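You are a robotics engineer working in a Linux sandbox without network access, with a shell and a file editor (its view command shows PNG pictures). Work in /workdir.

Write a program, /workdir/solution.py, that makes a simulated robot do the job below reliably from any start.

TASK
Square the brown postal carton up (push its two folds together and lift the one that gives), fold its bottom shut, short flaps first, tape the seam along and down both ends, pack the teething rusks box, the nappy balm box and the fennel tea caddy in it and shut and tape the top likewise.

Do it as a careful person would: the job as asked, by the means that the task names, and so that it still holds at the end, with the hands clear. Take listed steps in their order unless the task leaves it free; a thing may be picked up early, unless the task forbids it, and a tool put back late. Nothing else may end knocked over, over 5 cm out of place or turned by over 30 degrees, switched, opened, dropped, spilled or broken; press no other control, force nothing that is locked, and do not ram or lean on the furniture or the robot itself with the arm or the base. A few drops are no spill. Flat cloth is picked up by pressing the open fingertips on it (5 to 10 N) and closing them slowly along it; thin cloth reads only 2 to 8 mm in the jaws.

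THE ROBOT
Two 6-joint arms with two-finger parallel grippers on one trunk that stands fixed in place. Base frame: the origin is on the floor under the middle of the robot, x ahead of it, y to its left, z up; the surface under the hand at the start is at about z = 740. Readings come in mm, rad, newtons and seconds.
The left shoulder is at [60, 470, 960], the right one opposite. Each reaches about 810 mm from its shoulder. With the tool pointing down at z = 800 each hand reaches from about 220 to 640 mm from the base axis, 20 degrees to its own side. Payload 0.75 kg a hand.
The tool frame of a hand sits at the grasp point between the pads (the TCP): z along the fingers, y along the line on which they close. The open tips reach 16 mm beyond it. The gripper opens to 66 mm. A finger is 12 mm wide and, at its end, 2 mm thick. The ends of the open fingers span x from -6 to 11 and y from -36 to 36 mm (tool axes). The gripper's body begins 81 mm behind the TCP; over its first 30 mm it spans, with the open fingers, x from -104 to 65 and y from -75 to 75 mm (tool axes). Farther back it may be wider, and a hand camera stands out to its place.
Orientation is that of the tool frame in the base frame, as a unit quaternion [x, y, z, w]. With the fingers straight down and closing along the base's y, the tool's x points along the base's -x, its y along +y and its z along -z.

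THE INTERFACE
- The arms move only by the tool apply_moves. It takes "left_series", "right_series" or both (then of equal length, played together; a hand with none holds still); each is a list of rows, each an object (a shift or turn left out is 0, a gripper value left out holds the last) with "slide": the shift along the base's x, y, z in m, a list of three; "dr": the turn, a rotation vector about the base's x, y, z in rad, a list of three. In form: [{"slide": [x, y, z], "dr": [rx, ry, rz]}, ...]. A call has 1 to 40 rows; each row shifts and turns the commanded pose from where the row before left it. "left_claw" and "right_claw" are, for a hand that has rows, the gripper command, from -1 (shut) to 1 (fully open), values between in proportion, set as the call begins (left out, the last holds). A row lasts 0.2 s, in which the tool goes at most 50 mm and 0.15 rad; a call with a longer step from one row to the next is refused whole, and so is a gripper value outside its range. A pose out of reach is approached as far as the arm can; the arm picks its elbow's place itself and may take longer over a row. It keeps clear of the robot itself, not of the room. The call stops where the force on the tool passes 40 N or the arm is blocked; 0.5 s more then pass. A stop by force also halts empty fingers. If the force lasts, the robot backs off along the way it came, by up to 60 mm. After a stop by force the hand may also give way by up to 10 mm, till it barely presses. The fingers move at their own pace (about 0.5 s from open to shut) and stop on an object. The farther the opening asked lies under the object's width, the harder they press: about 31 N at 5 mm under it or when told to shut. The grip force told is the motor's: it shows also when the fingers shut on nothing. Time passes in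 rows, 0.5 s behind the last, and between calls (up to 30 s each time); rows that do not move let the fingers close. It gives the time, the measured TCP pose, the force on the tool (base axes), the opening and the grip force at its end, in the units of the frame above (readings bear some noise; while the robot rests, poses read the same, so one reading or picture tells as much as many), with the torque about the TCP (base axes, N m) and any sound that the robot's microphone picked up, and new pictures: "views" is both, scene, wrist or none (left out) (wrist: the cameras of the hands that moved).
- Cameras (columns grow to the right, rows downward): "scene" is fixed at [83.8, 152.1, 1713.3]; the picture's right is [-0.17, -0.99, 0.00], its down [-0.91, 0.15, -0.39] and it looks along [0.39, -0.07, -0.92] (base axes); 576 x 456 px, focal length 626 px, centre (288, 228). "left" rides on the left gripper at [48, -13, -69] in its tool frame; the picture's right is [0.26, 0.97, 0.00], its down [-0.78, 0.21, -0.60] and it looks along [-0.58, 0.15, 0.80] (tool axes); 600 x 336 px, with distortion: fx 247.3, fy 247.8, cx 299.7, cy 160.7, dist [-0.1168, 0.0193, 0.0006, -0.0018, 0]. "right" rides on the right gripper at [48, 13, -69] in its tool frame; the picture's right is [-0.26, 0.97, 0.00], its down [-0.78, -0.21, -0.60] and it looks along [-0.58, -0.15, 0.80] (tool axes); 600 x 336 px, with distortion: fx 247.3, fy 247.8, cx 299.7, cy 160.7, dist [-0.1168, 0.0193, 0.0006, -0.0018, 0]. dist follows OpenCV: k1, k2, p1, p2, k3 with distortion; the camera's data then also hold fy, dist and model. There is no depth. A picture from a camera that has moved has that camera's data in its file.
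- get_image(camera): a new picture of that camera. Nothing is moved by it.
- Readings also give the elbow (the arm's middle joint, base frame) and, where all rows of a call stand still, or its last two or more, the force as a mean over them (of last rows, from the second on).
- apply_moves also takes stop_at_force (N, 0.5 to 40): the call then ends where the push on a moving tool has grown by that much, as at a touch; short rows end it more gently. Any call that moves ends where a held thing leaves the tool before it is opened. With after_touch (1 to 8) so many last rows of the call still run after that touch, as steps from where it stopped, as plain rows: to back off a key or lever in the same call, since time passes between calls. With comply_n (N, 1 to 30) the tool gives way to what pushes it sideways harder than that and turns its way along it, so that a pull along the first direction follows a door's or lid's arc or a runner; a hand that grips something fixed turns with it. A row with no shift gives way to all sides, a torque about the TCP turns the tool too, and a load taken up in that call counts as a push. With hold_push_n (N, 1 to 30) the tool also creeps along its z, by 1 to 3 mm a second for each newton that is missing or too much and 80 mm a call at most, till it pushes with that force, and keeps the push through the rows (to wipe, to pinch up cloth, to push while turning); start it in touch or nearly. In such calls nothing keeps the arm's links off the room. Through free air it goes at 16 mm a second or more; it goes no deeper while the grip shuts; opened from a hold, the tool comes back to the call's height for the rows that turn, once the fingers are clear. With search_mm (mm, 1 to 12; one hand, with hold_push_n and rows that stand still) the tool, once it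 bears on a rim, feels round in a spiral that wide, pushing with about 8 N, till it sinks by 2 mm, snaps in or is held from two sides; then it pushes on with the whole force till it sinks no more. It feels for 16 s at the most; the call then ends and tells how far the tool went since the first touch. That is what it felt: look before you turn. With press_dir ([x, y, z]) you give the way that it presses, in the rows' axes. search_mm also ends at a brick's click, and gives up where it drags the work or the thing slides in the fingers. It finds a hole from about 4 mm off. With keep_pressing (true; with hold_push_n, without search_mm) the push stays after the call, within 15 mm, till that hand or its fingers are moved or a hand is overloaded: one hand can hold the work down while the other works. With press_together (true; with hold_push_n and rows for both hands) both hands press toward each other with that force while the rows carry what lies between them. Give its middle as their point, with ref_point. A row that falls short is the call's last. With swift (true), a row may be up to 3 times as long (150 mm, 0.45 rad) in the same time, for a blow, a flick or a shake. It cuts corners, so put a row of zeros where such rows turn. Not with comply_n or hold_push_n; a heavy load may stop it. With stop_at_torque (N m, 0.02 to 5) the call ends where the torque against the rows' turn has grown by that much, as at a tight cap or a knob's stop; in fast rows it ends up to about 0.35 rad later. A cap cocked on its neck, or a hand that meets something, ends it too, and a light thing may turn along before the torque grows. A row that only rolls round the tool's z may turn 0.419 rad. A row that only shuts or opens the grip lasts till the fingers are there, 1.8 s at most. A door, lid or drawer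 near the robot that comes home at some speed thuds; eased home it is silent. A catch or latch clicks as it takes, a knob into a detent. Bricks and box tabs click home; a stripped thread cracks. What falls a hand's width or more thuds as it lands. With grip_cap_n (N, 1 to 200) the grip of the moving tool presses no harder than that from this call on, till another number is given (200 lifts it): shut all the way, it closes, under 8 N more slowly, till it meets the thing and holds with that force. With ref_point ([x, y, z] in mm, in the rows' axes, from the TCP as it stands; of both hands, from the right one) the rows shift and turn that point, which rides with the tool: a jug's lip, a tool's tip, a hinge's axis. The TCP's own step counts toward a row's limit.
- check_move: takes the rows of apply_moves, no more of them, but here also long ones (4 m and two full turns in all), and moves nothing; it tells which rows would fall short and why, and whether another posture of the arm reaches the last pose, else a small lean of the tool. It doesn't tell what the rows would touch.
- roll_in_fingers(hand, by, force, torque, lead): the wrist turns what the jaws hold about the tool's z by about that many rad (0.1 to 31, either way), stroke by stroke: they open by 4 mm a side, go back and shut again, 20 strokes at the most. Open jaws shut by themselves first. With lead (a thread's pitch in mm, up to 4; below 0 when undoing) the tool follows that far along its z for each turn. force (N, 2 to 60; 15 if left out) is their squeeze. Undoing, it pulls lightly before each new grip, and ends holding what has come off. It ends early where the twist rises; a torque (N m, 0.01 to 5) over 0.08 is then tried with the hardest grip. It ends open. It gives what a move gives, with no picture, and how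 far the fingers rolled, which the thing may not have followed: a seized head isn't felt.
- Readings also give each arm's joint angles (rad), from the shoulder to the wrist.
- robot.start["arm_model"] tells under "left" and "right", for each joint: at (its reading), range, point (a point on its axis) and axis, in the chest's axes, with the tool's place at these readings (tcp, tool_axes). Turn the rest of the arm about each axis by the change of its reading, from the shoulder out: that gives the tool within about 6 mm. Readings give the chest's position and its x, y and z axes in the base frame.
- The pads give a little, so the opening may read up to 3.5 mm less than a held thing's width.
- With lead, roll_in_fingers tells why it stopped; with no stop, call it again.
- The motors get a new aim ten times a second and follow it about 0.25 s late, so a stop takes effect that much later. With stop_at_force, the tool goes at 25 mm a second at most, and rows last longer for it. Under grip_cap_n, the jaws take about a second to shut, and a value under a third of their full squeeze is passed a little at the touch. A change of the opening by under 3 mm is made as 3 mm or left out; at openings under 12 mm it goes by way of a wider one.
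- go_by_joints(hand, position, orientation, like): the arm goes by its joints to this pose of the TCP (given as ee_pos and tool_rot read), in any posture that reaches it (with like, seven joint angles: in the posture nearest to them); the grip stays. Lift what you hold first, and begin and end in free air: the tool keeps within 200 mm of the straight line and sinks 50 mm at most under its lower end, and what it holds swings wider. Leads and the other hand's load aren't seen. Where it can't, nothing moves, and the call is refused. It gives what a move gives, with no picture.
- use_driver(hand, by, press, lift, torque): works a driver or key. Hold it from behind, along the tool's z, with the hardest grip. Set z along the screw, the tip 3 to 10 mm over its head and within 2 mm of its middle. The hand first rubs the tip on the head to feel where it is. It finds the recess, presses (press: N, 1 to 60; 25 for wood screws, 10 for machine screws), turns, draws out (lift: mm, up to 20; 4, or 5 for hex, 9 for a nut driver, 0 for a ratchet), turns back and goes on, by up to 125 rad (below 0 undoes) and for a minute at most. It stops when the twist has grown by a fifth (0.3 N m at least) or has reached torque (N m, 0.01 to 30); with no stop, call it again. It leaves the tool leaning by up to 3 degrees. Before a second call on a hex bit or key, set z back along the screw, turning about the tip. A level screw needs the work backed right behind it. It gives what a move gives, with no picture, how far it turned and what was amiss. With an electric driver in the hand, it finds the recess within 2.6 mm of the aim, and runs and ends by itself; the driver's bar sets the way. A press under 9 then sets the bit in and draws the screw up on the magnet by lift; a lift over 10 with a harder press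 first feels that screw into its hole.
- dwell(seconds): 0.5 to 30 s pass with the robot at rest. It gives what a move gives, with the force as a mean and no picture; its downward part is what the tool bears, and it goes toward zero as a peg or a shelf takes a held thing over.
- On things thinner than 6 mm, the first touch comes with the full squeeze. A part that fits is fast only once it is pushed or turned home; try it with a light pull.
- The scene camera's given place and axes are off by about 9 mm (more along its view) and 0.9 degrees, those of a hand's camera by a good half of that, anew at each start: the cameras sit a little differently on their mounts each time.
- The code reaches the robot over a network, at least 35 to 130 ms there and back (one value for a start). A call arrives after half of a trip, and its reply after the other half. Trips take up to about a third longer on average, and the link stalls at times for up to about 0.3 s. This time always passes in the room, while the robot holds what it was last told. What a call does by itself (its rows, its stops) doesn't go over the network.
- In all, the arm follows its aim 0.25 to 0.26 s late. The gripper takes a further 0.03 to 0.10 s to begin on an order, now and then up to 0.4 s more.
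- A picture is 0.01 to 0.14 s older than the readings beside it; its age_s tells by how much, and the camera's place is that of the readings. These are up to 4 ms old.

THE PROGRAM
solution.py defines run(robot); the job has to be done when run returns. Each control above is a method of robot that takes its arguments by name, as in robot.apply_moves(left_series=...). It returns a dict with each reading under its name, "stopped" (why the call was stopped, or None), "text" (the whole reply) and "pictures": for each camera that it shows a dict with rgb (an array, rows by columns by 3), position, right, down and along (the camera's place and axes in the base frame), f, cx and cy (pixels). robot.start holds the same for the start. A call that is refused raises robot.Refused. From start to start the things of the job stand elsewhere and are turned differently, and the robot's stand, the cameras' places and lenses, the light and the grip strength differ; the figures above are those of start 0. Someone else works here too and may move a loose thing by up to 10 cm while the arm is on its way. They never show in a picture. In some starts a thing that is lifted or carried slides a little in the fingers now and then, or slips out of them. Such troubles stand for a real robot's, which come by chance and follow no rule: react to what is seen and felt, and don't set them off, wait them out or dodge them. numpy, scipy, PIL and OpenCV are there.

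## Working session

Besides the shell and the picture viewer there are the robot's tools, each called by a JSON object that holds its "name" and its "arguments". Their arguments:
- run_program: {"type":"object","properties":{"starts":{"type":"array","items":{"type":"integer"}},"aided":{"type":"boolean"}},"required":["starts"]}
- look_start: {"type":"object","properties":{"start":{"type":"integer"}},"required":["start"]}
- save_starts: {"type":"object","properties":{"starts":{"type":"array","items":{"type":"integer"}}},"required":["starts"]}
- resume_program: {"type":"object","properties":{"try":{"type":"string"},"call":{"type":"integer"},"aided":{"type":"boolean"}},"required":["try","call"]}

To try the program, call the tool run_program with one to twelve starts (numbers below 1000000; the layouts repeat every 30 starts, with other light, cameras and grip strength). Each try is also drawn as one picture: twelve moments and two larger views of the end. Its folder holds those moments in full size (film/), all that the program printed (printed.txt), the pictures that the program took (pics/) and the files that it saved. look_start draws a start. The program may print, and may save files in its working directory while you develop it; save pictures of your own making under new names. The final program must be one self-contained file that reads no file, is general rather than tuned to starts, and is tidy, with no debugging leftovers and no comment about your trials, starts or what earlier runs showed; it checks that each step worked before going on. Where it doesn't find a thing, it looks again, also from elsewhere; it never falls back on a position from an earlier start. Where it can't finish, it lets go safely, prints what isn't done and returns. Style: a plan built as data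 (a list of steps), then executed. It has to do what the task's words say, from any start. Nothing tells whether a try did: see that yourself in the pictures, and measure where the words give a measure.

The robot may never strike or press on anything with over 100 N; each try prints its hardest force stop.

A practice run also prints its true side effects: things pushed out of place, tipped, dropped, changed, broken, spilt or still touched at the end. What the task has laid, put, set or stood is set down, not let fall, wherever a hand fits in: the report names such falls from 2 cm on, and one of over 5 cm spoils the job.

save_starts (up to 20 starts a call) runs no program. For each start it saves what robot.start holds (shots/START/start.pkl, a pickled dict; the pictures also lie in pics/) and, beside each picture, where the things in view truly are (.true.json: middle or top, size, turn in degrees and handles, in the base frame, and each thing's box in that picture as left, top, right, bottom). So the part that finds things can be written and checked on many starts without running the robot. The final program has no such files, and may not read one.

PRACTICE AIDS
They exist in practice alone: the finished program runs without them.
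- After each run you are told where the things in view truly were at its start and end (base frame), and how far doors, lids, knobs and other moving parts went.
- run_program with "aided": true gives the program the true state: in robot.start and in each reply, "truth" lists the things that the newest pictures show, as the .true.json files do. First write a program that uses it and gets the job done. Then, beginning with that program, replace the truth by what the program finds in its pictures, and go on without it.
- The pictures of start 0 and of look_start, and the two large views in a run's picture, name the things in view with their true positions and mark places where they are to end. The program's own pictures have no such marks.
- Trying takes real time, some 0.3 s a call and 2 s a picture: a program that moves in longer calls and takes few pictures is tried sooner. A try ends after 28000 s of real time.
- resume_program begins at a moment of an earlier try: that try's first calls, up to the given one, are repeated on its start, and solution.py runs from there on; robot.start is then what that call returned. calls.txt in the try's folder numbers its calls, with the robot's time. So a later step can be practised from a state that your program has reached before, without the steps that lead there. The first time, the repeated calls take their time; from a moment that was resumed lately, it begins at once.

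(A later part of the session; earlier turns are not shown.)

```bash
cd /workdir/dev; cat sq.py st.py fo.py
```

```text
def tipat(b, h): p, R = b.pose(h); return p + 16 * R[:, 2]
def lean(t, w): return framex(-Z * cosd(t) + w * sind(t), np.cross(Z, w) * np.sign(w[1]))
def claw(w): return min(1., w / 33 - 1)
def touch(b, T, first=7, step=2.5):
    b.go(**{h: (t[0] + first * Z, *t[1:]) for h, t in T.items()}, v=5, tail=1)
    e0 = {h: b.pose(h)[0][2] - b.cmd[h][0][2] for h in T}; F0 = {h: b.last[h + '_force'][2] for h in T}; z = {h: first for h in T}; out = {}
    for k in range(10):
        was = {h: b.pose(h)[0][2] for h in T if h not in out}
        for h in was: z[h] -= step
        b.quiet = 1; b.go(**{h: (T[h][0] + z[h] * Z, *T[h][1:]) for h in was}, v=4, tail=1); b.quiet = 0
        for h in was:
            now = b.pose(h)[0][2]; F = b.last[h + '_force'][2] - F0[h]
            if F > 12 or (was[h] - now < .2 * step and now - b.cmd[h][0][2] - e0[h] > 3): out[h] = now - T[h][0][2]; log('touch', h, k, '%.1f %.1f %.1f' % (out[h], z[h], F))
        if len(out) == len(T): return out
    raise RuntimeError('no touch')
def flat(b):
    c = b.truth()['c']; u = A(cosd(c['yaw']), sind(c['yaw']), 0); log('flat', c['centre'], c['yaw']); return A(*c['centre'][:2], 740), u
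def drag(b, E=A(315, 20, 740)):
    C, u = flat(b); K = np.column_stack([u, np.cross(Z, u), Z]); d = -90 - np.degrees(np.arctan2(u[1], u[0]))
    def f(s, t, up=0, F=0):
        M = rot(Z, d * t) @ K; return tip(C + (E - C) * t + M @ A(85 - 110 * s, 0, 13.7 - 3 * (s > 0) + up), M @ framex(-Z, -Y), -F * Z)
    pair(b, f, [(0, 70), (0, 20)], left_claw=-1, right_claw=-1, free='lr', tail=1)
    z = touch(b, {h: f(s, 0) for h, s in HAND}); b.state()
    g = lambda s, t, up=0, F=0: f(s, t, up + z['left' if s > 0 else 'right'], F)
    pair(b, g, [(t, 0, 8) for t in np.linspace(0, 1, 6)], v=10, tail=2); b.state()
    pair(b, g, [(1, 0, 0), (1, 15)], v=4); pair(b, g, [(1, 90)], free='lr', views='scene'); b.state()
def square(b, tl=22, tr=22, g=6):
    C, u = flat(b); v = np.cross(Z, u); RL = lambda t: lean(t, u); RR = lambda t: lean(t, -u)
    L = C - 125 * u - 15 * v + (g / 2 + 2) * sind(tl) * Z; P = C + 292 * u - 15 * v + 2 * sind(tr) * Z
    b.go(left=tip(L - 10 * u + 90 * Z, RL(tl)), right=tip(P + 12 * u + 90 * Z, RR(tr)), free='lr', tail=1, left_claw=claw(g), right_claw=-1)
    b.go(left=tip(L - 10 * u + 20 * Z, RL(tl)), right=tip(P + 12 * u + 20 * Z, RR(tr)), free='lr', v=15, tail=1)
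    z = touch(b, dict(left=tip(L - 10 * u, RL(tl)), right=tip(P + 12 * u, RR(tr))))
    pl = tipat(b, 'left'); floor = tipat(b, 'right')[2]
    b.go(left=tip(pl, RL(tl), -8 * Z), right=tip(A(*(P + 14 * u)[:2], floor + 8), RR(tr)), v=4, tail=1)
    for lift in (8.5, 10, 7, 8.5):
        pr = A(*P[:2], floor + lift)
        for k in range(4):
            b.go(right=tip(pr + 12 * u, RR(tr)), v=4); b.go(right=tip(pr + 6 * u, RR(tr)), v=2, tail=1); b.nudge('right', Z, 1)
            if abs(tipat(b, 'right')[2] - pr[2]) < .8: break
        for d in range(-8, -50, -4):
            b.quiet = 1; b.go(right=tip(pr + d * u, RR(tr)), v=2, tail=1); b.quiet = 0
            if (tipat(b, 'right') - pr) @ u - d > 3.5: break
        log('fold', d, '%.1f %.1f' % ((tipat(b, 'right') - pr) @ u, tipat(b, 'right')[2] - floor)); b.state()
        pr = pr + u * ((tipat(b, 'right') - pr) @ u)
        arc = lambda th: pr + 170 * (u * (cosd(th) - 1) + Z * (sind(th) - sind(2)))
        b.go(left=tip(pl, RL(tl), 3 * u - 10 * Z), right=tip(pr, RR(tr), -6 * u), v=2, fr=1, tail=1)
        b.go(left=[tip(pl, RL(tl), 4 * u - 10 * Z), tip(pl, RL(tl), 6 * u - 12 * Z)], right=[tip(arc(10), RR(28), -7 * u), tip(arc(10), RR(28), -13 * u)], v=5, tail=2); b.state()
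        for th, F in ((16, 10), (24, 6), (35, 4)):
            d = unit((240 + 170 * cosd(th)) * u + 170 * sind(th) * Z)
            b.go(right=tip(arc(th), RR(28), -F * d), left=tip(pl, RL(tl), F * u / 2 - F * Z), v=6, tail=th == 35, tag=str(th)); b.state()
        log('off', (tipat(b, 'right') - arc(35)) @ u)
        break
    for th, F, sh, t, t2, dz in [(48, 3, 0, tl, 30, 1), (60, 3, 0, tl, 30, 2), (60, 4, 1, tl, 30, 2), (72, 3, 1, 30, 38, 3), (80, 3, 1, 40, 45, 3)]:
        d = unit((240 + 170 * cosd(th)) * u + 170 * sind(th) * Z); up = 7 * (sh > 0); sh = sh * (80 * u + 95 * v)
        if up and th == 60: b.go(left=tip(pl + 5 * Z, RL(t), u), v=2)
        b.go(right=tip(arc(th) + sh - dz * Z, RR(t2), -F * d), left=tip(pl + sh + up * Z, RL(t), F * u / 2 - (0 if up else F * Z)), v=6, tag=str(th)); b.state()
    def vee(th, up=0, V=0, w=28):
        R = RR(90 - th / 2); H = (2.2 + V * cosd(th)) / sind(th) if V else 0
        return tip(arc(th) + sh + (1.5 + up) * Z + R[:, 2] * (w / 2 * cosd(th / 2) - 3.5) / sind(th / 2), R, -H * u - V * Z)
    b.go(right=tip(arc(80) + sh - 3 * Z, RR(45), -2 * u), right_claw=claw(28), tail=2); b.state()
    z = touch(b, dict(right=(*vee(80)[:2], -2 * u)))['right']; b.state()
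    b.go(right=[vee(80, z, 10), vee(84, z, 11)], v=3, tail=1); b.state()
    b.go(left=[tip(pl + sh - 15 * u + 12 * Z, RL(40)), tip(pl + sh - 35 * u + 40 * Z, RL(42))], right=[vee(88, z, 11), vee(94, z, 10)], v=5); b.state()
    b.go(left=tip(pl + sh - 160 * u + 200 * Z, RL(45)), v=25, free='l')
    b.go(right=[vee(th, z, V) for th, V in [(100, 9), (107, 8), (114, 7), (120, 6), (126, 5), (132, 5)]], v=6, tail=2); b.state()
    if QUICK: raise RuntimeError('quick')
    for k in range(2): b.r.dwell(seconds=30)
    b.go(right=[vee(th, z, V) for th, V in [(125, 3), (115, 3), (105, 3), (97, 3), (90, 2), (80, 0)]], v=6); b.state()
    b.go(right=(b.cmd['right'][0] + 25 * u + 40 * Z, None), v=8, free='r', views='scene'); b.state()
def pinch(G, Rc, s, al=10, h=58, depth=14, back=0):
    R = Rc @ rot(X, -al) @ frame(Y, -X)
    return G + Rc @ A(122 * s, -133 + depth, h) - back * R[:, 2], R
def stand(b, E=A(345, -20, 0), E2=A(420, -50, 0)):
    G, R = b.carton(); G = G + 58 * cosd(b.th) * R[:, 0]; b.state()
    two = lambda W, **kw: b.go(left=[pinch(*w[:2], -1, back=w[2]) for w in W], right=[pinch(*w[:2], 1, back=w[2]) for w in W], **kw)
    two([(G + 120 * Z, R, 60), (G + 10 * Z, R, 60)], left_claw=.3, right_claw=.3, free='lr', tail=1)
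    two([(G, R, 45)], free='lr', tail=1, v=10)
    two([(G, R, 0)], v=8, tail=1, views='both'); b.state()
    two([(G, R, 0)], left_claw=-1, right_claw=-1, tail=4, free=''); b.state()
    def mid(t):
        a = 90 * t; P = G + (E - G) * t; P[2] = 740 + 136.5 * sind(a) + 88.5 * cosd(a) + 20
        return P, slerp(R, rot(Z, -90), t) @ rot(X, -a), 0
    two([mid(t) for t in np.linspace(0, .5, 5)], v=12, w=.06, tail=1, views='scene'); b.state()
    two([mid(t) for t in np.linspace(.6, 1, 5)], v=12, w=.06, tail=1, views='scene'); b.state()
    P, R1, _ = mid(1); P = P - 17 * Z
    two([(P, R1, 0)], v=4, tail=1); b.state()
    two([(P, R1, 0)], left_claw=.2, right_claw=.2, tail=3); b.state()
    two([(P, R1, 28)], v=15, tail=1)
    b.swing(left=(A(300, 300, 1060), DOWN), right=(A(300, -330, 1060), DOWN), free='lr', views='scene'); b.state()
HAND = (('left', 1), ('right', -1))
def upright(b, ref=X):
    G, R = b.carton(); n = unit(R[:, 0] * A(1, 1, 0)); n = n * np.sign(n @ ref); return G, np.column_stack([n, np.cross(Z, n), Z])
def site(b, ref=X):
    G, K = upright(b, ref); H = G + 47 * Z
    return lambda p, R, *F: tip(H + K @ p, K @ R, *[K @ f for f in F])
def pair(b, f, W, **kw): return b.go(**{h: [f(s, *w) for w in W] for h, s in HAND}, **kw)
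def spread(b, top=34):
    at = site(b, Y)
    def f(s, a, up=0, F=0):
        Q = rot(X, -s * a); R = Q @ rot(Y, 15 if s > 0 else -52) @ framex(-Z, s * X)
        return at(A(0 if s > 0 else -30, s * 86.75, 3.5) + Q @ A(0, 0, 66) - up * R[:, 2], R, -F * Z)
    pair(b, f, [(0, 110), (0, 55)], left_claw=.2, right_claw=.2, free='lr', tail=1)
    pair(b, f, [(0, 0)], v=10, tail=1, free='lr')
    pair(b, f, [(0, 0)], left_claw=-1, right_claw=-1, tail=3, views='scene'); b.state()
    pair(b, f, [(a, 0, 4) for a in np.linspace(0, top, 5)], v=10, w=.06, tail=2, views='scene'); b.state()
    pair(b, f, [(a, 0, 0) for a in np.linspace(top, .57 * (top - 10), 4)], v=10, w=.06, tail=1); b.state()
    pair(b, f, [(a, 0) for a in [.57 * (top - 10)]], left_claw=.2, right_claw=.2, tail=2); b.state()
    pair(b, f, [(.57 * (top - 10), 60), (0, 120)], v=20, tail=1, free='lr', views='scene'); b.state()
def shorts(b, top=155):
    at = site(b, Y)
    def f(s, a, off=0, F=0):
        t = np.interp(a, [0, 70, 100, 150], [40, 30, 22, 0]); r = np.interp(a, [90, 150], [66, 60]); N = A(s * cosd(a), 0, sind(a))
        return at(A(s * (121.75 - r * sind(a)), 0, r * cosd(a)) + N * (off + 2 + 6 * abs(cosd(a + t))), rot(Y, s * t) @ framex(-Z, -s * X), -F * N)
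    up = lambda s, z: at(A(s * 150, 0, z), rot(Y, s * 30) @ framex(-Z, -s * X))
    pair(b, lambda s: at(A(s * 190, 0, 190), rot(Y, s * 20) @ framex(-Z, Y)), [()], left_claw=.8, right_claw=.8, free='lr')
    pair(b, up, [(150,)], free='lr')
    pair(b, f, [(0, 30), (0, 12)], v=15, free='lr', tail=1)
    for As in ([0, 15, 30], [45, 60, 75], [90, 105, 120], [130, 140], [top]):
        pair(b, f, [(a, 0, min(a / 25, 4)) for a in As], v=6, tail=1, views='scene'); b.state()
    b.r.dwell(seconds=15)
    pair(b, f, [(a,) for a in (140, 125, 110, 95, 80)], v=8, tail=1, views='scene'); b.state()
    pair(b, up, [(150,)], free='lr', views='scene'); b.state()
def yaw(b, E=A(385, -70, 0), psi=11, a=15):
    G, K = upright(b, Y); H = G + 47 * Z; E = A(*E[:2], H[2]); d = psi - np.degrees(np.arctan2(K[1, 0], K[0, 0]))
    def f(s, t, up=0):
        Q = rot(X, -s * a); R = Q @ rot(Y, 3 if s > 0 else -45) @ framex(-Z, -X); M = rot(Z, d * t) @ K
        return tip(H + (E - H) * t + M @ (A(0 if s > 0 else -25, s * 86.75, 3.5) + Q @ A(0, 0, 66) - up * R[:, 2]), M @ R)
    b.go(right=(A(400, -200, 1120), DOWN))
    pair(b, f, [(0, 62)], left_claw=.2, right_claw=.2, free='lr', tail=1)
    pair(b, f, [(0, 0)], v=10, tail=1, free='lr')
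    pair(b, f, [(0, 0)], left_claw=-1, right_claw=-1, tail=3); b.state()
    pair(b, f, [(t,) for t in np.linspace(0, 1, 10)], v=12, w=.08, tail=2); b.state()
    pair(b, f, [(1,)], left_claw=.2, right_claw=.2, tail=2); b.state()
    pair(b, f, [(1, 50)], v=20, tail=1, free='lr', views='scene'); b.state()
def longs(b):
    at = site(b); f = lambda s, a, off=0, F=0: at(*longf(s, a, off, F, 20))
    pair(b, lambda s: at(*beside(s, 20, 170, 130)), [()], left_claw=.8, right_claw=.8, free='lr')
    pair(b, f, [(-15, 35), (-15, 12)], v=15, free='lr', tail=1)
    for As in ([-15, 0, 15, 30], [45, 60, 75], [90]):
        pair(b, f, [(a, 0, np.interp(a, [-15, 30, 90], [0, 3, 8])) for a in As], v=6, tail=1, views='scene'); b.state()
def beside(s, n, l, z): return A(n, s * l, z), rot(X, -s * 40) @ framex(-Z, -s * Y)
HOLD = rot(Z, -25) @ rot(Y, -38) @ DOWN
def hold(b, n=-70):
    at = site(b); b.r.dwell(seconds=5)
    def f(a, off=0, F=0):
        N = A(0, cosd(a), sind(a)); return at(A(n, 56.75 - 57 * sind(a), 7.2 + 57 * cosd(a) + off) + 1.75 * N, HOLD, -F * N)
    b.go(left=[at(*longf(1, a, 0, 0, 20)) for a in (80, 65, 50, 35)], v=8)
    b.go(left=[at(*beside(1, 0, 120, 120)), at(A(n, 90, 120), rot(Z, -25) @ rot(Y, -20) @ DOWN), f(45, 45)], left_claw=1, free='l', tail=1); b.state()
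    b.go(left=f(45, 12), free='l', tail=1, v=10)
    b.go(left=[f(50, 0, 1), f(60, 0, 3), f(75, 0, 6), f(90, 0, 10), f(90, 0, 14)], v=5, tail=2); b.state()
    b.go(right=at(*longf(-1, 90, 0, 0, 20)), v=5)
    b.go(right=[at(*longf(-1, 90, 25, 0, 20)), at(*beside(-1, 20, 170, 120))], v=20, free='r', views='scene'); b.state()
def place(b, E=A(385, -70, 0), psi=11, a=15):
    for k in range(2):
        G, K = upright(b); d = psi - np.degrees(np.arctan2(K[1, 0], K[0, 0]))
        if np.hypot(*(G - E)[:2]) < 8 and abs(d) < 3: return
        shift(b, E, psi, a)
```

```bash
cd /workdir/dev; cat gun.py tp.py fl.py pk.py tc.py m.py
```

```text
ROLLER = A(142.5, -51.5, 0); GRIP = A(-44, -17.5, 2); GRIP_R = rot(Y, -12) @ DOWN
def gunR(nose, pitch): return rot(np.cross(Z, nose), pitch) @ np.column_stack([nose, Z, np.cross(nose, Z)])
def gunat(p, Rg, *F): return (p + Rg @ (GRIP - ROLLER), Rg @ GRIP_R, *F)
def slerp(R0, R1, t): return RV(rv(R1 @ R0.T) * t) @ R0
def raise_path(p, Rg):
    R1 = gunR(rot(Z, min(5, np.degrees(np.arctan2(Rg[1, 0], Rg[0, 0])))) @ X, 66); W = []
    for t in np.linspace(0, 1, 13):
        R = slerp(Rg, R1, t); c = R[2, 2]
        W.append(gunat(A(p[0], p[1], 740 + 29 * c + 12 * np.sqrt(max(0, 1 - c * c)) + max(0, 0.6 - c) * 150) - Rg[:, 0] * 110 * t, R))
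    return W
def pick_gun(b, g):
    Rg = rot(Z, g['yaw']); p = A(*g['centre']) + Rg @ ROLLER
    b.go(right=gunat(p + 130 * Z, Rg), right_claw=.6, free='r', tail=1)
    b.go(right=gunat(p + 45 * Z, Rg), free='r', v=20, tail=1)
    b.go(right=gunat(p, Rg), v=10, tail=1)
    b.go(right=gunat(p, Rg), right_claw=-1, tail=4)
    W = raise_path(p, Rg)
    for k in (1, 5, 9): b.go(right=W[k:k + 4], v=12, w=.06, tail=1); gunerr(b)
    return p, Rg
def gunerr(b):
    g = b.truth(0).get('red tape gun'); p, R = b.pose('right'); Rg = R @ GRIP_R.T
    if g: log('   gun', Rg.T @ (A(*g['centre']) - p) + GRIP, 'h', Rg.T @ (A(*g['handles'][0]) - p) + GRIP - A(-93.7, -17.5, 0), g['yaw'], g['tilt'], g['foot_top_z'], 'w', b.last['right_grip_width'], [(k, t['centre']) for k, t in b.truth().items() if 'tape' in k and 'gun' not in k])
class Gun:
    def __init__(s, b):
        s.b = b; G, s.K = upright(b); s.H = G + 52.25 * Z; s.m = b.mem.setdefault('gun', dict(l=0., r=np.zeros(3), n=0.))
        b.carry['right'] = 3.5 * Z; b.com['right'] = GRIP_R.T @ (A(20, 0, 0) - GRIP); b.pt['right'] = GRIP_R.T @ (ROLLER - GRIP)
    def at(s, n, z, p, F=(0, 0), l=0):
        Rg = RV(s.m['r']) @ gunR(s.K[:, 0], p); F = s.K @ A(F[0], 0, F[1])
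        give = (np.cross(Rg @ (ROLLER - GRIP), F) + np.cross(Rg @ (A(20, 0, 0) - GRIP), 2 * Z)) @ Rg[:, 2] / 110
        return s.H + s.K @ A(n, l + s.m['l'], z) + Rg @ (GRIP - ROLLER), Rg @ rot(Z, give) @ GRIP_R, F
    def true(s):
        b = s.b; g = b.truth(0).get('red tape gun'); p, R = b.pose('right'); Rg = R @ GRIP_R.T; k = s.K.T @ (p + Rg @ (ROLLER - GRIP) - s.H)
        if not g or hasattr(type(b.r), 'dry'): return k, k, Rg
        c = A(*g['centre']); d = A(*g['handles'][0]) - c; z = Rg[:, 2] * A(1, 1, 0); z = unit(z) * sind(g['tilt']) + Z * cosd(g['tilt'])
        Rt = Rot.align_vectors([d, z * 60], [A(-93.7, -17.5, 0), Z * 60])[0].as_matrix()
        return k, s.K.T @ (c + Rt @ ROLLER - s.H), Rt
    def go(s, *W, look=0, **kw):
        b = s.b; kw.setdefault('v', 4); kw.setdefault('tail', 2); b.quiet = 1; b.go(right=[s.at(*w) for w in W], views='scene', **kw); b.quiet = 0
        if b.last['stopped']: raise RuntimeError('stop')
        k, t, Rt = s.true(); w = W[-1]; e = np.cross(Rt[:, 2], -s.K[:, 1]); l = w[4] if len(w) > 4 else 0
        if len(w) < 4 or w[3][1] == 0: b.nudge('right', Z, .5)
        if look: s.m['off'] = t[1] - k[1]; s.m['r'] = s.m['r'] + .7 * e
        s.m['l'] -= .6 * (k[1] + s.m['off'] - l)
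        Rg = b.pose('right')[1] @ GRIP_R.T; pit = lambda R: np.degrees(np.arctan2(-R[2, 0], R[:, 0] @ s.K[:, 0]))
        log(b.n, w, 'kin', k.round().astype(int), '%.0f' % pit(Rg), 'true', t.round().astype(int), '%.0f' % pit(Rt), 'ax', np.degrees(s.K.T @ e)[::2].round().astype(int), 'F', A(*b.last['right_force']).round().astype(int), 'T', b.last['right_ft_torque'][1], 'w', b.last['right_grip_width'], 'D%d' % np.linalg.norm(fk('right', b.q('right'), True)[4] - A(60, -470, 960)), b.last.get('heard') or '')
        return b.last.get('heard') or ''
SIDE = rot(X, -40) @ framex(-Z, -Y)
def rehold(b, n=-70):
    at = site(b)
    b.go(left=at(A(n, 0, 9), HOLD), v=5)
    b.go(left=[at(A(n - 12, 3, 24), HOLD), at(A(n - 20, 110, 50), HOLD), at(A(-20, 110, 50), SIDE), at(A(-10, 62, 25), SIDE)], v=20, free='l', tail=1)
    b.go(left=[at(A(-10, 56, 9), SIDE), at(A(-10, 56, 9), SIDE, -20 * Z)], v=4, tail=2); b.state()
def tape(b):
    g = Gun(b); T = (-1.5, -7); g.m['off'] = 0
    g.go((160, 50, 56, (0, 0), -120), v=25, look=1); g.go((160, 40, 56), v=20, look=1); g.go((162, 10, 56), v=8); g.go((162, -42, 58), v=8, look=1)
    g.go((147, -42, 60, (-1, 0)), (135, -42, 76, (-3, 0)))
    for F in (4.2, 5, 5.8, 6.6):
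        if 'rip' in g.go((135, -42, 76, (-F, 0)), look=F < 5): break
    for z, p in ((-30, 76), (-18, 76), (-6, 74)): g.go((135, z, p, (-F, 0)))
    g.go((135, -6, 72), (137, 6, 64), (132, 18, 58)); g.go((114, 18, 55), look=1); g.go((114, 10, 55), (112, 10, 55, T))
    for n in (95, 80): g.go((n, 10, 55, T))
    rehold(b)
    for n, p in ((60, 55), (35, 55), (10, 53), (-15, 51), (-40, 48), (-65, 43), (-90, 37), (-116, 31)): g.go((n, 10, p, T if n > -50 else (-1.5, -6)), look=n in (60, -15, -90))
    g.go((-116, 10, 30), (-125, 16, 28), (-143, 12, 28)); g.go((-143, -6, 28), look=1); g.go((-135, -6, 28), (-135, -6, 28, (5, 0)))
    for z in (-18, -30, -42): g.go((-135, z, 28, (5, -1)))
    g.go((-135, -42, 28), (-150, -36, 30), (-157, 0, 38)); g.go((-165, 55, 45), v=8); g.go((-100, 80, 60, (0, 0), -200), v=20); b.state()
def unhold2(b):
    at = site(b)
    b.go(left=at(A(-10, 56, 9), SIDE), v=5); b.go(left=[at(A(-10, 62, 40), SIDE), at(A(-10, 170, 120), SIDE)], v=20, free='l')
def inspect(b):
    G, K = upright(b); H = G + 30 * Z
    R = K @ framex(rot(Z, 60) @ X, rot(Z, -30) @ X)
    b.swing(right=(H + K @ A(175, -170, 90), R)); b.go(right=(H + K @ A(175, -70, 10), R), views='wrist', tail=1)
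    b.go(right=(H + K @ A(175, -170, 90), R)); b.swing(right=(A(400, -400, 1000), DOWN))
    b.swing(left=look('left', H + K @ A(-215, 60, 170), H + K @ A(-122, 0, 0), X), views='both', tail=1)
def put_gun(b, g):
    Rg = rot(Z, g['yaw']); p = A(*g['centre']) + Rg @ ROLLER; W = raise_path(p, Rg)[::-1]
    b.go(right=[(W[0][0] + 60 * Z, W[0][1]), W[0]], v=20)
    b.carry['right'] = 2 * Z
    b.go(right=W[1:], v=10, w=.06, tail=2); gunerr(b); b.carry['right'] = 0 * Z; b.pt['right'] = 0 * Z
    b.go(right=gunat(p, Rg), right_claw=.6, tail=3); gunerr(b)
    b.go(right=gunat(p + 130 * Z, Rg), v=20, free='r', tail=1, views='scene'); log(b.truth().get('red tape gun'))
def clampat(s, C, K, phi, half, F=0, t=0):
    return tip(C + K @ A(0, s * half, 0), K @ rot(Y, phi) @ rot(X, -s * (90 - t)) @ framex(-Z, s * Y), -s * F * K[:, 1])
def tipover(b, E=A(410, -20, 0)):
    G, K = upright(b); C = G - 25 * K[:, 0]; y0 = np.degrees(np.arctan2(K[1, 0], K[0, 0])); K1 = np.eye(3); E = A(*E[:2], 740 + 123.5 + 25)
    b.swing(**{h: clampat(s, C + 170 * Z, K, 0, 170, 0, 40) for h, s in HAND})
    pair(b, clampat, [(C + 20 * Z, K, 0, 115, 0, 15), (C, K, 0, 105)], left_claw=.9, right_claw=.9, free='lr', tail=1)
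    pair(b, clampat, [(C, K, 0, 88.5), (C, K, 0, 88.5, 10)], v=5, fr=1.5, tail=1, views='scene'); b.state()
    P = lambda t: (A(*(C + (E - C) * t)[:2], 740 + 148.5 * sind(90 * t) + 136.5 * cosd(90 * t) + 15), rot(Z, y0 * (1 - t)), 90 * t, 88.5, 10)
    for t0 in (0, .5): pair(b, clampat, [P(t) for t in t0 + np.linspace(0, .5, 6)], v=10, w=.07, tail=1, views='scene'); b.state()
    pair(b, clampat, [(E - 3 * Z, K1, 90, 88.5, 10)], v=4, tail=1); b.state()
    pair(b, clampat, [(E, K1, 90, 88.5, 0), (E, K1, 90, 110)], v=5, fr=1.5)
    pair(b, clampat, [(E + 60 * Z, K1, 90, 140)], free='lr', views='scene'); b.state()
def upend(b, E=A(372, 45, 0), top=52):
    G, R = b.carton(); v = -unit(R[:, 1] * A(1, 1, 0)); K = np.column_stack([v, np.cross(Z, v), Z]); y0 = np.degrees(np.arctan2(v[1], v[0]))
    def f(s, P, M, back=0, a=0, out=0):
        Q = rot(X, -s * a); R = Q @ DOWN
        return tip(P + M @ (A(45, s * (86.75 + out), 50.5) + Q @ A(0, 0, 60 + back)), M @ R)
    M0 = K @ rot(Y, -90)
    b.swing(**{h: (A(300, s * 260 - 20, 1000), rot(Y, -45) @ DOWN) for h, s in HAND}, left_claw=.3, right_claw=.3, free='lr')
    pair(b, f, [(G + 30 * Z, M0, 70, 0, 60), (G + 10 * Z, M0, 60)], free='lr', tail=1)
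    pair(b, f, [(G, M0, 45)], free='lr', tail=1, v=10)
    pair(b, f, [(G, M0, 0)], v=8, tail=1, views='both'); b.state()
    pair(b, f, [(G, M0, 0)], left_claw=-1, right_claw=-1, tail=4); b.state()
    P = lambda t: (A(*(G + (E - G) * t)[:2], 740 + 52.25 * sind(90 * t) + 123.5 * cosd(90 * t) + 20), rot(Z, y0 * (1 - t)) @ rot(Y, 90 * t - 90))
    for t0 in (0, .5): pair(b, f, [P(t) for t in t0 + np.linspace(0, .5, 6)], v=12, w=.06, tail=1, views='scene'); b.state()
    P, M = P(1); P = P - 25 * Z
    pair(b, f, [(P, M)], v=4, tail=1); b.state()
    pair(b, f, [(P, M, 0, a) for a in np.linspace(0, top, 7)], v=10, w=.06, tail=4, views='scene'); b.state(); a = .57 * (top - 10)
    pair(b, f, [(P, M, 0, a) for a in np.linspace(top, a, 4)], v=10, w=.06, tail=1); b.state()
    pair(b, f, [(P, M, 0, a)], left_claw=.2, right_claw=.2, tail=2)
    pair(b, f, [(P, M, 60, a), (P, M, 110, a, 40)], v=20, tail=1, free='lr', views='scene'); b.state()
GOODS = [('teething rusks box', 70, 46, 22, 12, 0, 0, [(-20, -13), (-44, -13)]), ('nappy balm box', 34, 40, 16, 12, 90, 15, [(45, -12), (-17, -12)]), ('fennel tea caddy', 72, 53, 22, -10, 0, 0, [(-12, 45), (-12, 45)])]
def pack(b, name, H, W, deep, lean, turn, off, path):
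    t = b.truth()[name]; G, K = upright(b); G[2] = 747; log(name, t['centre'], t['yaw'], t['size'])
    M0 = rot(Z, t['yaw'] % 180 - 90 if 'caddy' not in name else 0); B = A(*t['centre'][:2], 744); M1 = K @ rot(Z, turn)
    R = rot(X, -lean) @ framex(-Z, Y); at = lambda p, M: tip(p + M @ A(0, off, H - deep), M @ R); op = min(1, (W + 18) / 33 - 1)
    b.swing(left=at(B + 130 * Z, M0), left_claw=op, free='l', tail=1, views='wrist')
    b.go(left=at(B + 45 * Z, M0), v=20, free='l', tail=1)
    b.go(left=at(B, M0), v=8, tail=1)
    b.go(left=at(B, M0), left_claw=-1, grip_cap_n=15, tail=7); log('w', b.last['left_grip_width'], b.last['left_grasp_force'])
    P = [G + K @ A(n, l, 0) for n, l in path]
    b.go(left=[at(B + 30 * Z, M0)], v=8)
    b.go(left=[at(A(*B[:2], 900), M0), at(A(P[0][0], P[0][1] + 200, 945), slerp(M0, M1, .6)), at(P[0] + 198 * Z, M1)], v=25, free='l', tail=1, views='both'); where(b, name)
    b.go(left=at(P[0] + 50 * Z, M1), v=15, free='l', tail=1); where(b, name)
    b.go(left=[at(P[0] + 8 * Z, M1), at(P[1] + 6 * Z, M1)], v=6, tail=1, views='scene'); where(b, name)
    b.go(left=at(P[1] - 2 * Z, M1), v=3, tail=1); where(b, name)
    b.go(left=at(P[1] - 2 * Z, M1), left_claw=(W + 12) / 33 - 1, tail=3)
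    b.go(left=[at(P[1] + 30 * Z, M1), at(A(*P[0][:2], 747) * .4 + P[1] * .6 + 70 * Z, M1), at(P[1] + 160 * Z, M1)], v=15, free='l', tail=1)
    b.go(left=at(A(P[1][0], P[1][1] + 200, 930), M1), free='l', views='scene'); b.state()
    for g in GOODS: where(b, g[0])
def where(b, name):
    t = b.truth(0).get(name)
    if t and b.carton(): G, K = upright(b); G[2] = 747; log('      ', name[:6], K.T @ (A(*t['centre']) - G), t['yaw'], t.get('tilt'))
def shift(b, E=A(385, -70, 0), psi=13, a=22):
    G, K = upright(b); H = G + 47 * Z; E = A(*E[:2], H[2]); d = psi - np.degrees(np.arctan2(K[1, 0], K[0, 0]))
    def f(s, t, up=0):
        Q = rot(X, -s * a); R = Q @ DOWN; M = rot(Z, d * t) @ K
        return tip(H + (E - H) * t + M @ (A(0, s * 86.75, 3.5) + Q @ A(0, 0, 66) - up * R[:, 2]), M @ R)
    b.swing(**{h: f(s, 0, 90) for h, s in HAND}, left_claw=.2, right_claw=.2, free='lr')
    pair(b, f, [(0, 50)], free='lr', tail=1)
    pair(b, f, [(0, 0)], v=10, tail=1, free='lr')
    pair(b, f, [(0, 0)], left_claw=-1, right_claw=-1, grip_cap_n=200, tail=3); b.state()
    pair(b, f, [(t,) for t in np.linspace(0, 1, 5)], v=10, w=.08, tail=2); b.state()
    pair(b, f, [(1,)], left_claw=.2, right_claw=.2, tail=2); b.state()
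    pair(b, f, [(1, 70)], v=20, tail=1, free='lr', views='scene'); b.state()
def nearf(a, off=0, F=0):
    t = np.interp(a, [0, 60, 90], [30, 20, 10]); r = np.interp(a, [0, 90], [66, 55]); N = A(-cosd(a), 0, sind(a))
    return A(-(121.75 - r * sind(a)), 35, r * cosd(a)) + N * (off + 4), rot(Y, -t) @ rot(Z, -15) @ framex(-Z, -Y), -F * N
def shortf(s, a, off=0, F=0):
    t = np.interp(a, [0, 70, 100, 150], [25, 15, 10, -5] if s > 0 else [40, 30, 25, 25]); k = np.interp(a, [0, 30, 60], [30, 15, 0]) * (s > 0)
    r = np.interp(a, [90, 150], [66, 60]); N = A(s * cosd(a), 0, sind(a))
    return A(s * (121.75 - r * sind(a)), 0, r * cosd(a)) + N * (off + 2 + 6 * abs(cosd(a + t))), rot(X, k) @ rot(Y, s * t) @ framex(-Z, -s * X), -F * N
def longf(s, a, off=0, F=0, n=0):
    t = np.interp(a, [-25, 40, 90], [58, 42, 35]); r = np.interp(a, [40, 90], [68, 56]); N = A(0, s * cosd(a), sind(a))
    return A(n, s * (86.75 - r * sind(a)), 3.5 + r * cosd(a)) + N * (off + 2 + 6 * abs(cosd(a + t))), rot(X, -s * t) @ framex(-Z, -s * Y), -F * N
def topshorts(b):
    at = site(b); up = lambda w, z: at(A(*w[0][:2], z), w[1]); f = lambda s, *w: at(*shortf(-s, *w))
    b.swing(left=up(shortf(-1, 0, 30), 140), right=up(shortf(1, 0, 30), 140), left_claw=.5, right_claw=.5, free='lr')
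    pair(b, f, [(0, 30), (0, 12)], v=15, free='lr', tail=1)
    for As in ([0, 15, 30], [45, 60, 75], [92]):
        pair(b, f, [(a, 0, min(a / 25, 4)) for a in As], v=6, tail=1, views='scene'); b.state()
    for As in ([105, 120], [130, 140], [155]):
        b.go(right=[f(-1, a, 0, 4) for a in As], v=6, tail=1, views='scene'); b.state()
    b.r.dwell(seconds=15)
    b.go(right=[f(-1, a) for a in (140, 125, 110, 95, 80)], left=[f(1, a) for a in (85, 75, 65, 55, 45)], v=8, tail=1); b.state()
    b.go(right=up(shortf(1, 50), 130), left=up(shortf(-1, 30), 130), free='lr', views='scene'); b.state()
def toplongs(b):
    at = site(b); up = lambda s, n, l, z: at(A(n, s * l, z), rot(X, -s * 40) @ framex(-Z, -s * Y))
    b.swing(left=at(*nearf(50, 75)), right=up(-1, 20, 180, 130), left_claw=-1, right_claw=.8, free='lr')
    b.go(left=[at(*nearf(50, 15)), at(*nearf(60, 0, 2)), at(*nearf(75, 0, 3)), at(*nearf(92, 0, 4))], v=8, tail=2); b.state()
    b.go(right=[at(*longf(-1, -23, o, 0, 20)) for o in (35, 12)], v=15, free='r', tail=1)
    for As in ([-23, -10, 0, 15, 30], [45, 60, 75], [90]):
        b.go(right=[at(*longf(-1, a, 0, np.interp(a, [-23, 30, 90], [0, 3, 9]), 20)) for a in As], v=6, tail=1, views='scene'); b.state()
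    b.go(left=[at(*nearf(90, 10)), at(nearf(90, 115)[0], nearf(40)[1])], v=15, free='l'); b.state()
    b.go(left=up(1, 20, 180, 130), left_claw=.8, free='l')
    b.go(left=[at(*longf(1, -23, o, 0, 20)) for o in (35, 12)], v=15, free='l', tail=1)
    for As in ([-23, -10, 0, 15, 30], [45, 60, 75], [90]):
        b.go(left=[at(*longf(1, a, 0, np.interp(a, [-23, 30, 90], [0, 3, 9]), 20)) for a in As], v=6, tail=1, views='scene'); b.state()
def away(b): b.truth(); b.swing(left=(A(250, 400, 1050), DOWN), right=(A(300, -400, 1000), DOWN), free='lr', views='scene'); b.truth()
def seal(b):
    b.swing(right=(A(330, -400, 980), DOWN), views='both'); g = b.truth()['red tape gun']; b.mem.pop('gun', None); log(g)
    pick_gun(b, g); tape(b); unhold2(b); put_gun(b, g)
QUICK = 0
def check(b, name):
    if name in ('hold', 'seal') and min([v for k, v in b.flaps.items() if k in ('fb', 'bb')] + [90]) < 85: raise RuntimeError('not shut')
    if name in ('square', 'stand', 'spread', 'shorts', 'yaw', 'longs') and b.th < 70: raise RuntimeError('not square')
def run(robot):
    b = Bot(robot)
    steps = [away, drag, square, stand, spread, shorts, yaw, place, longs, hold, seal, tipover, upend, away, *[lambda b, g=g: pack(b, *g) for g in GOODS],
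             lambda b: shift(b, A(358, -55, 0), -25), topshorts, shift, toplongs, hold, seal, inspect]
    for i, f in enumerate(steps):
        if i >= b.mem.get('step', 0): b.mem['step'] = i; b.keep(); log('=====', i, f.__name__, b.last['time_s']); f(b); check(b, f.__name__)
_run = run
def run(robot):
    try: _run(robot)
    except RuntimeError as e: log('FAILED', e)
```

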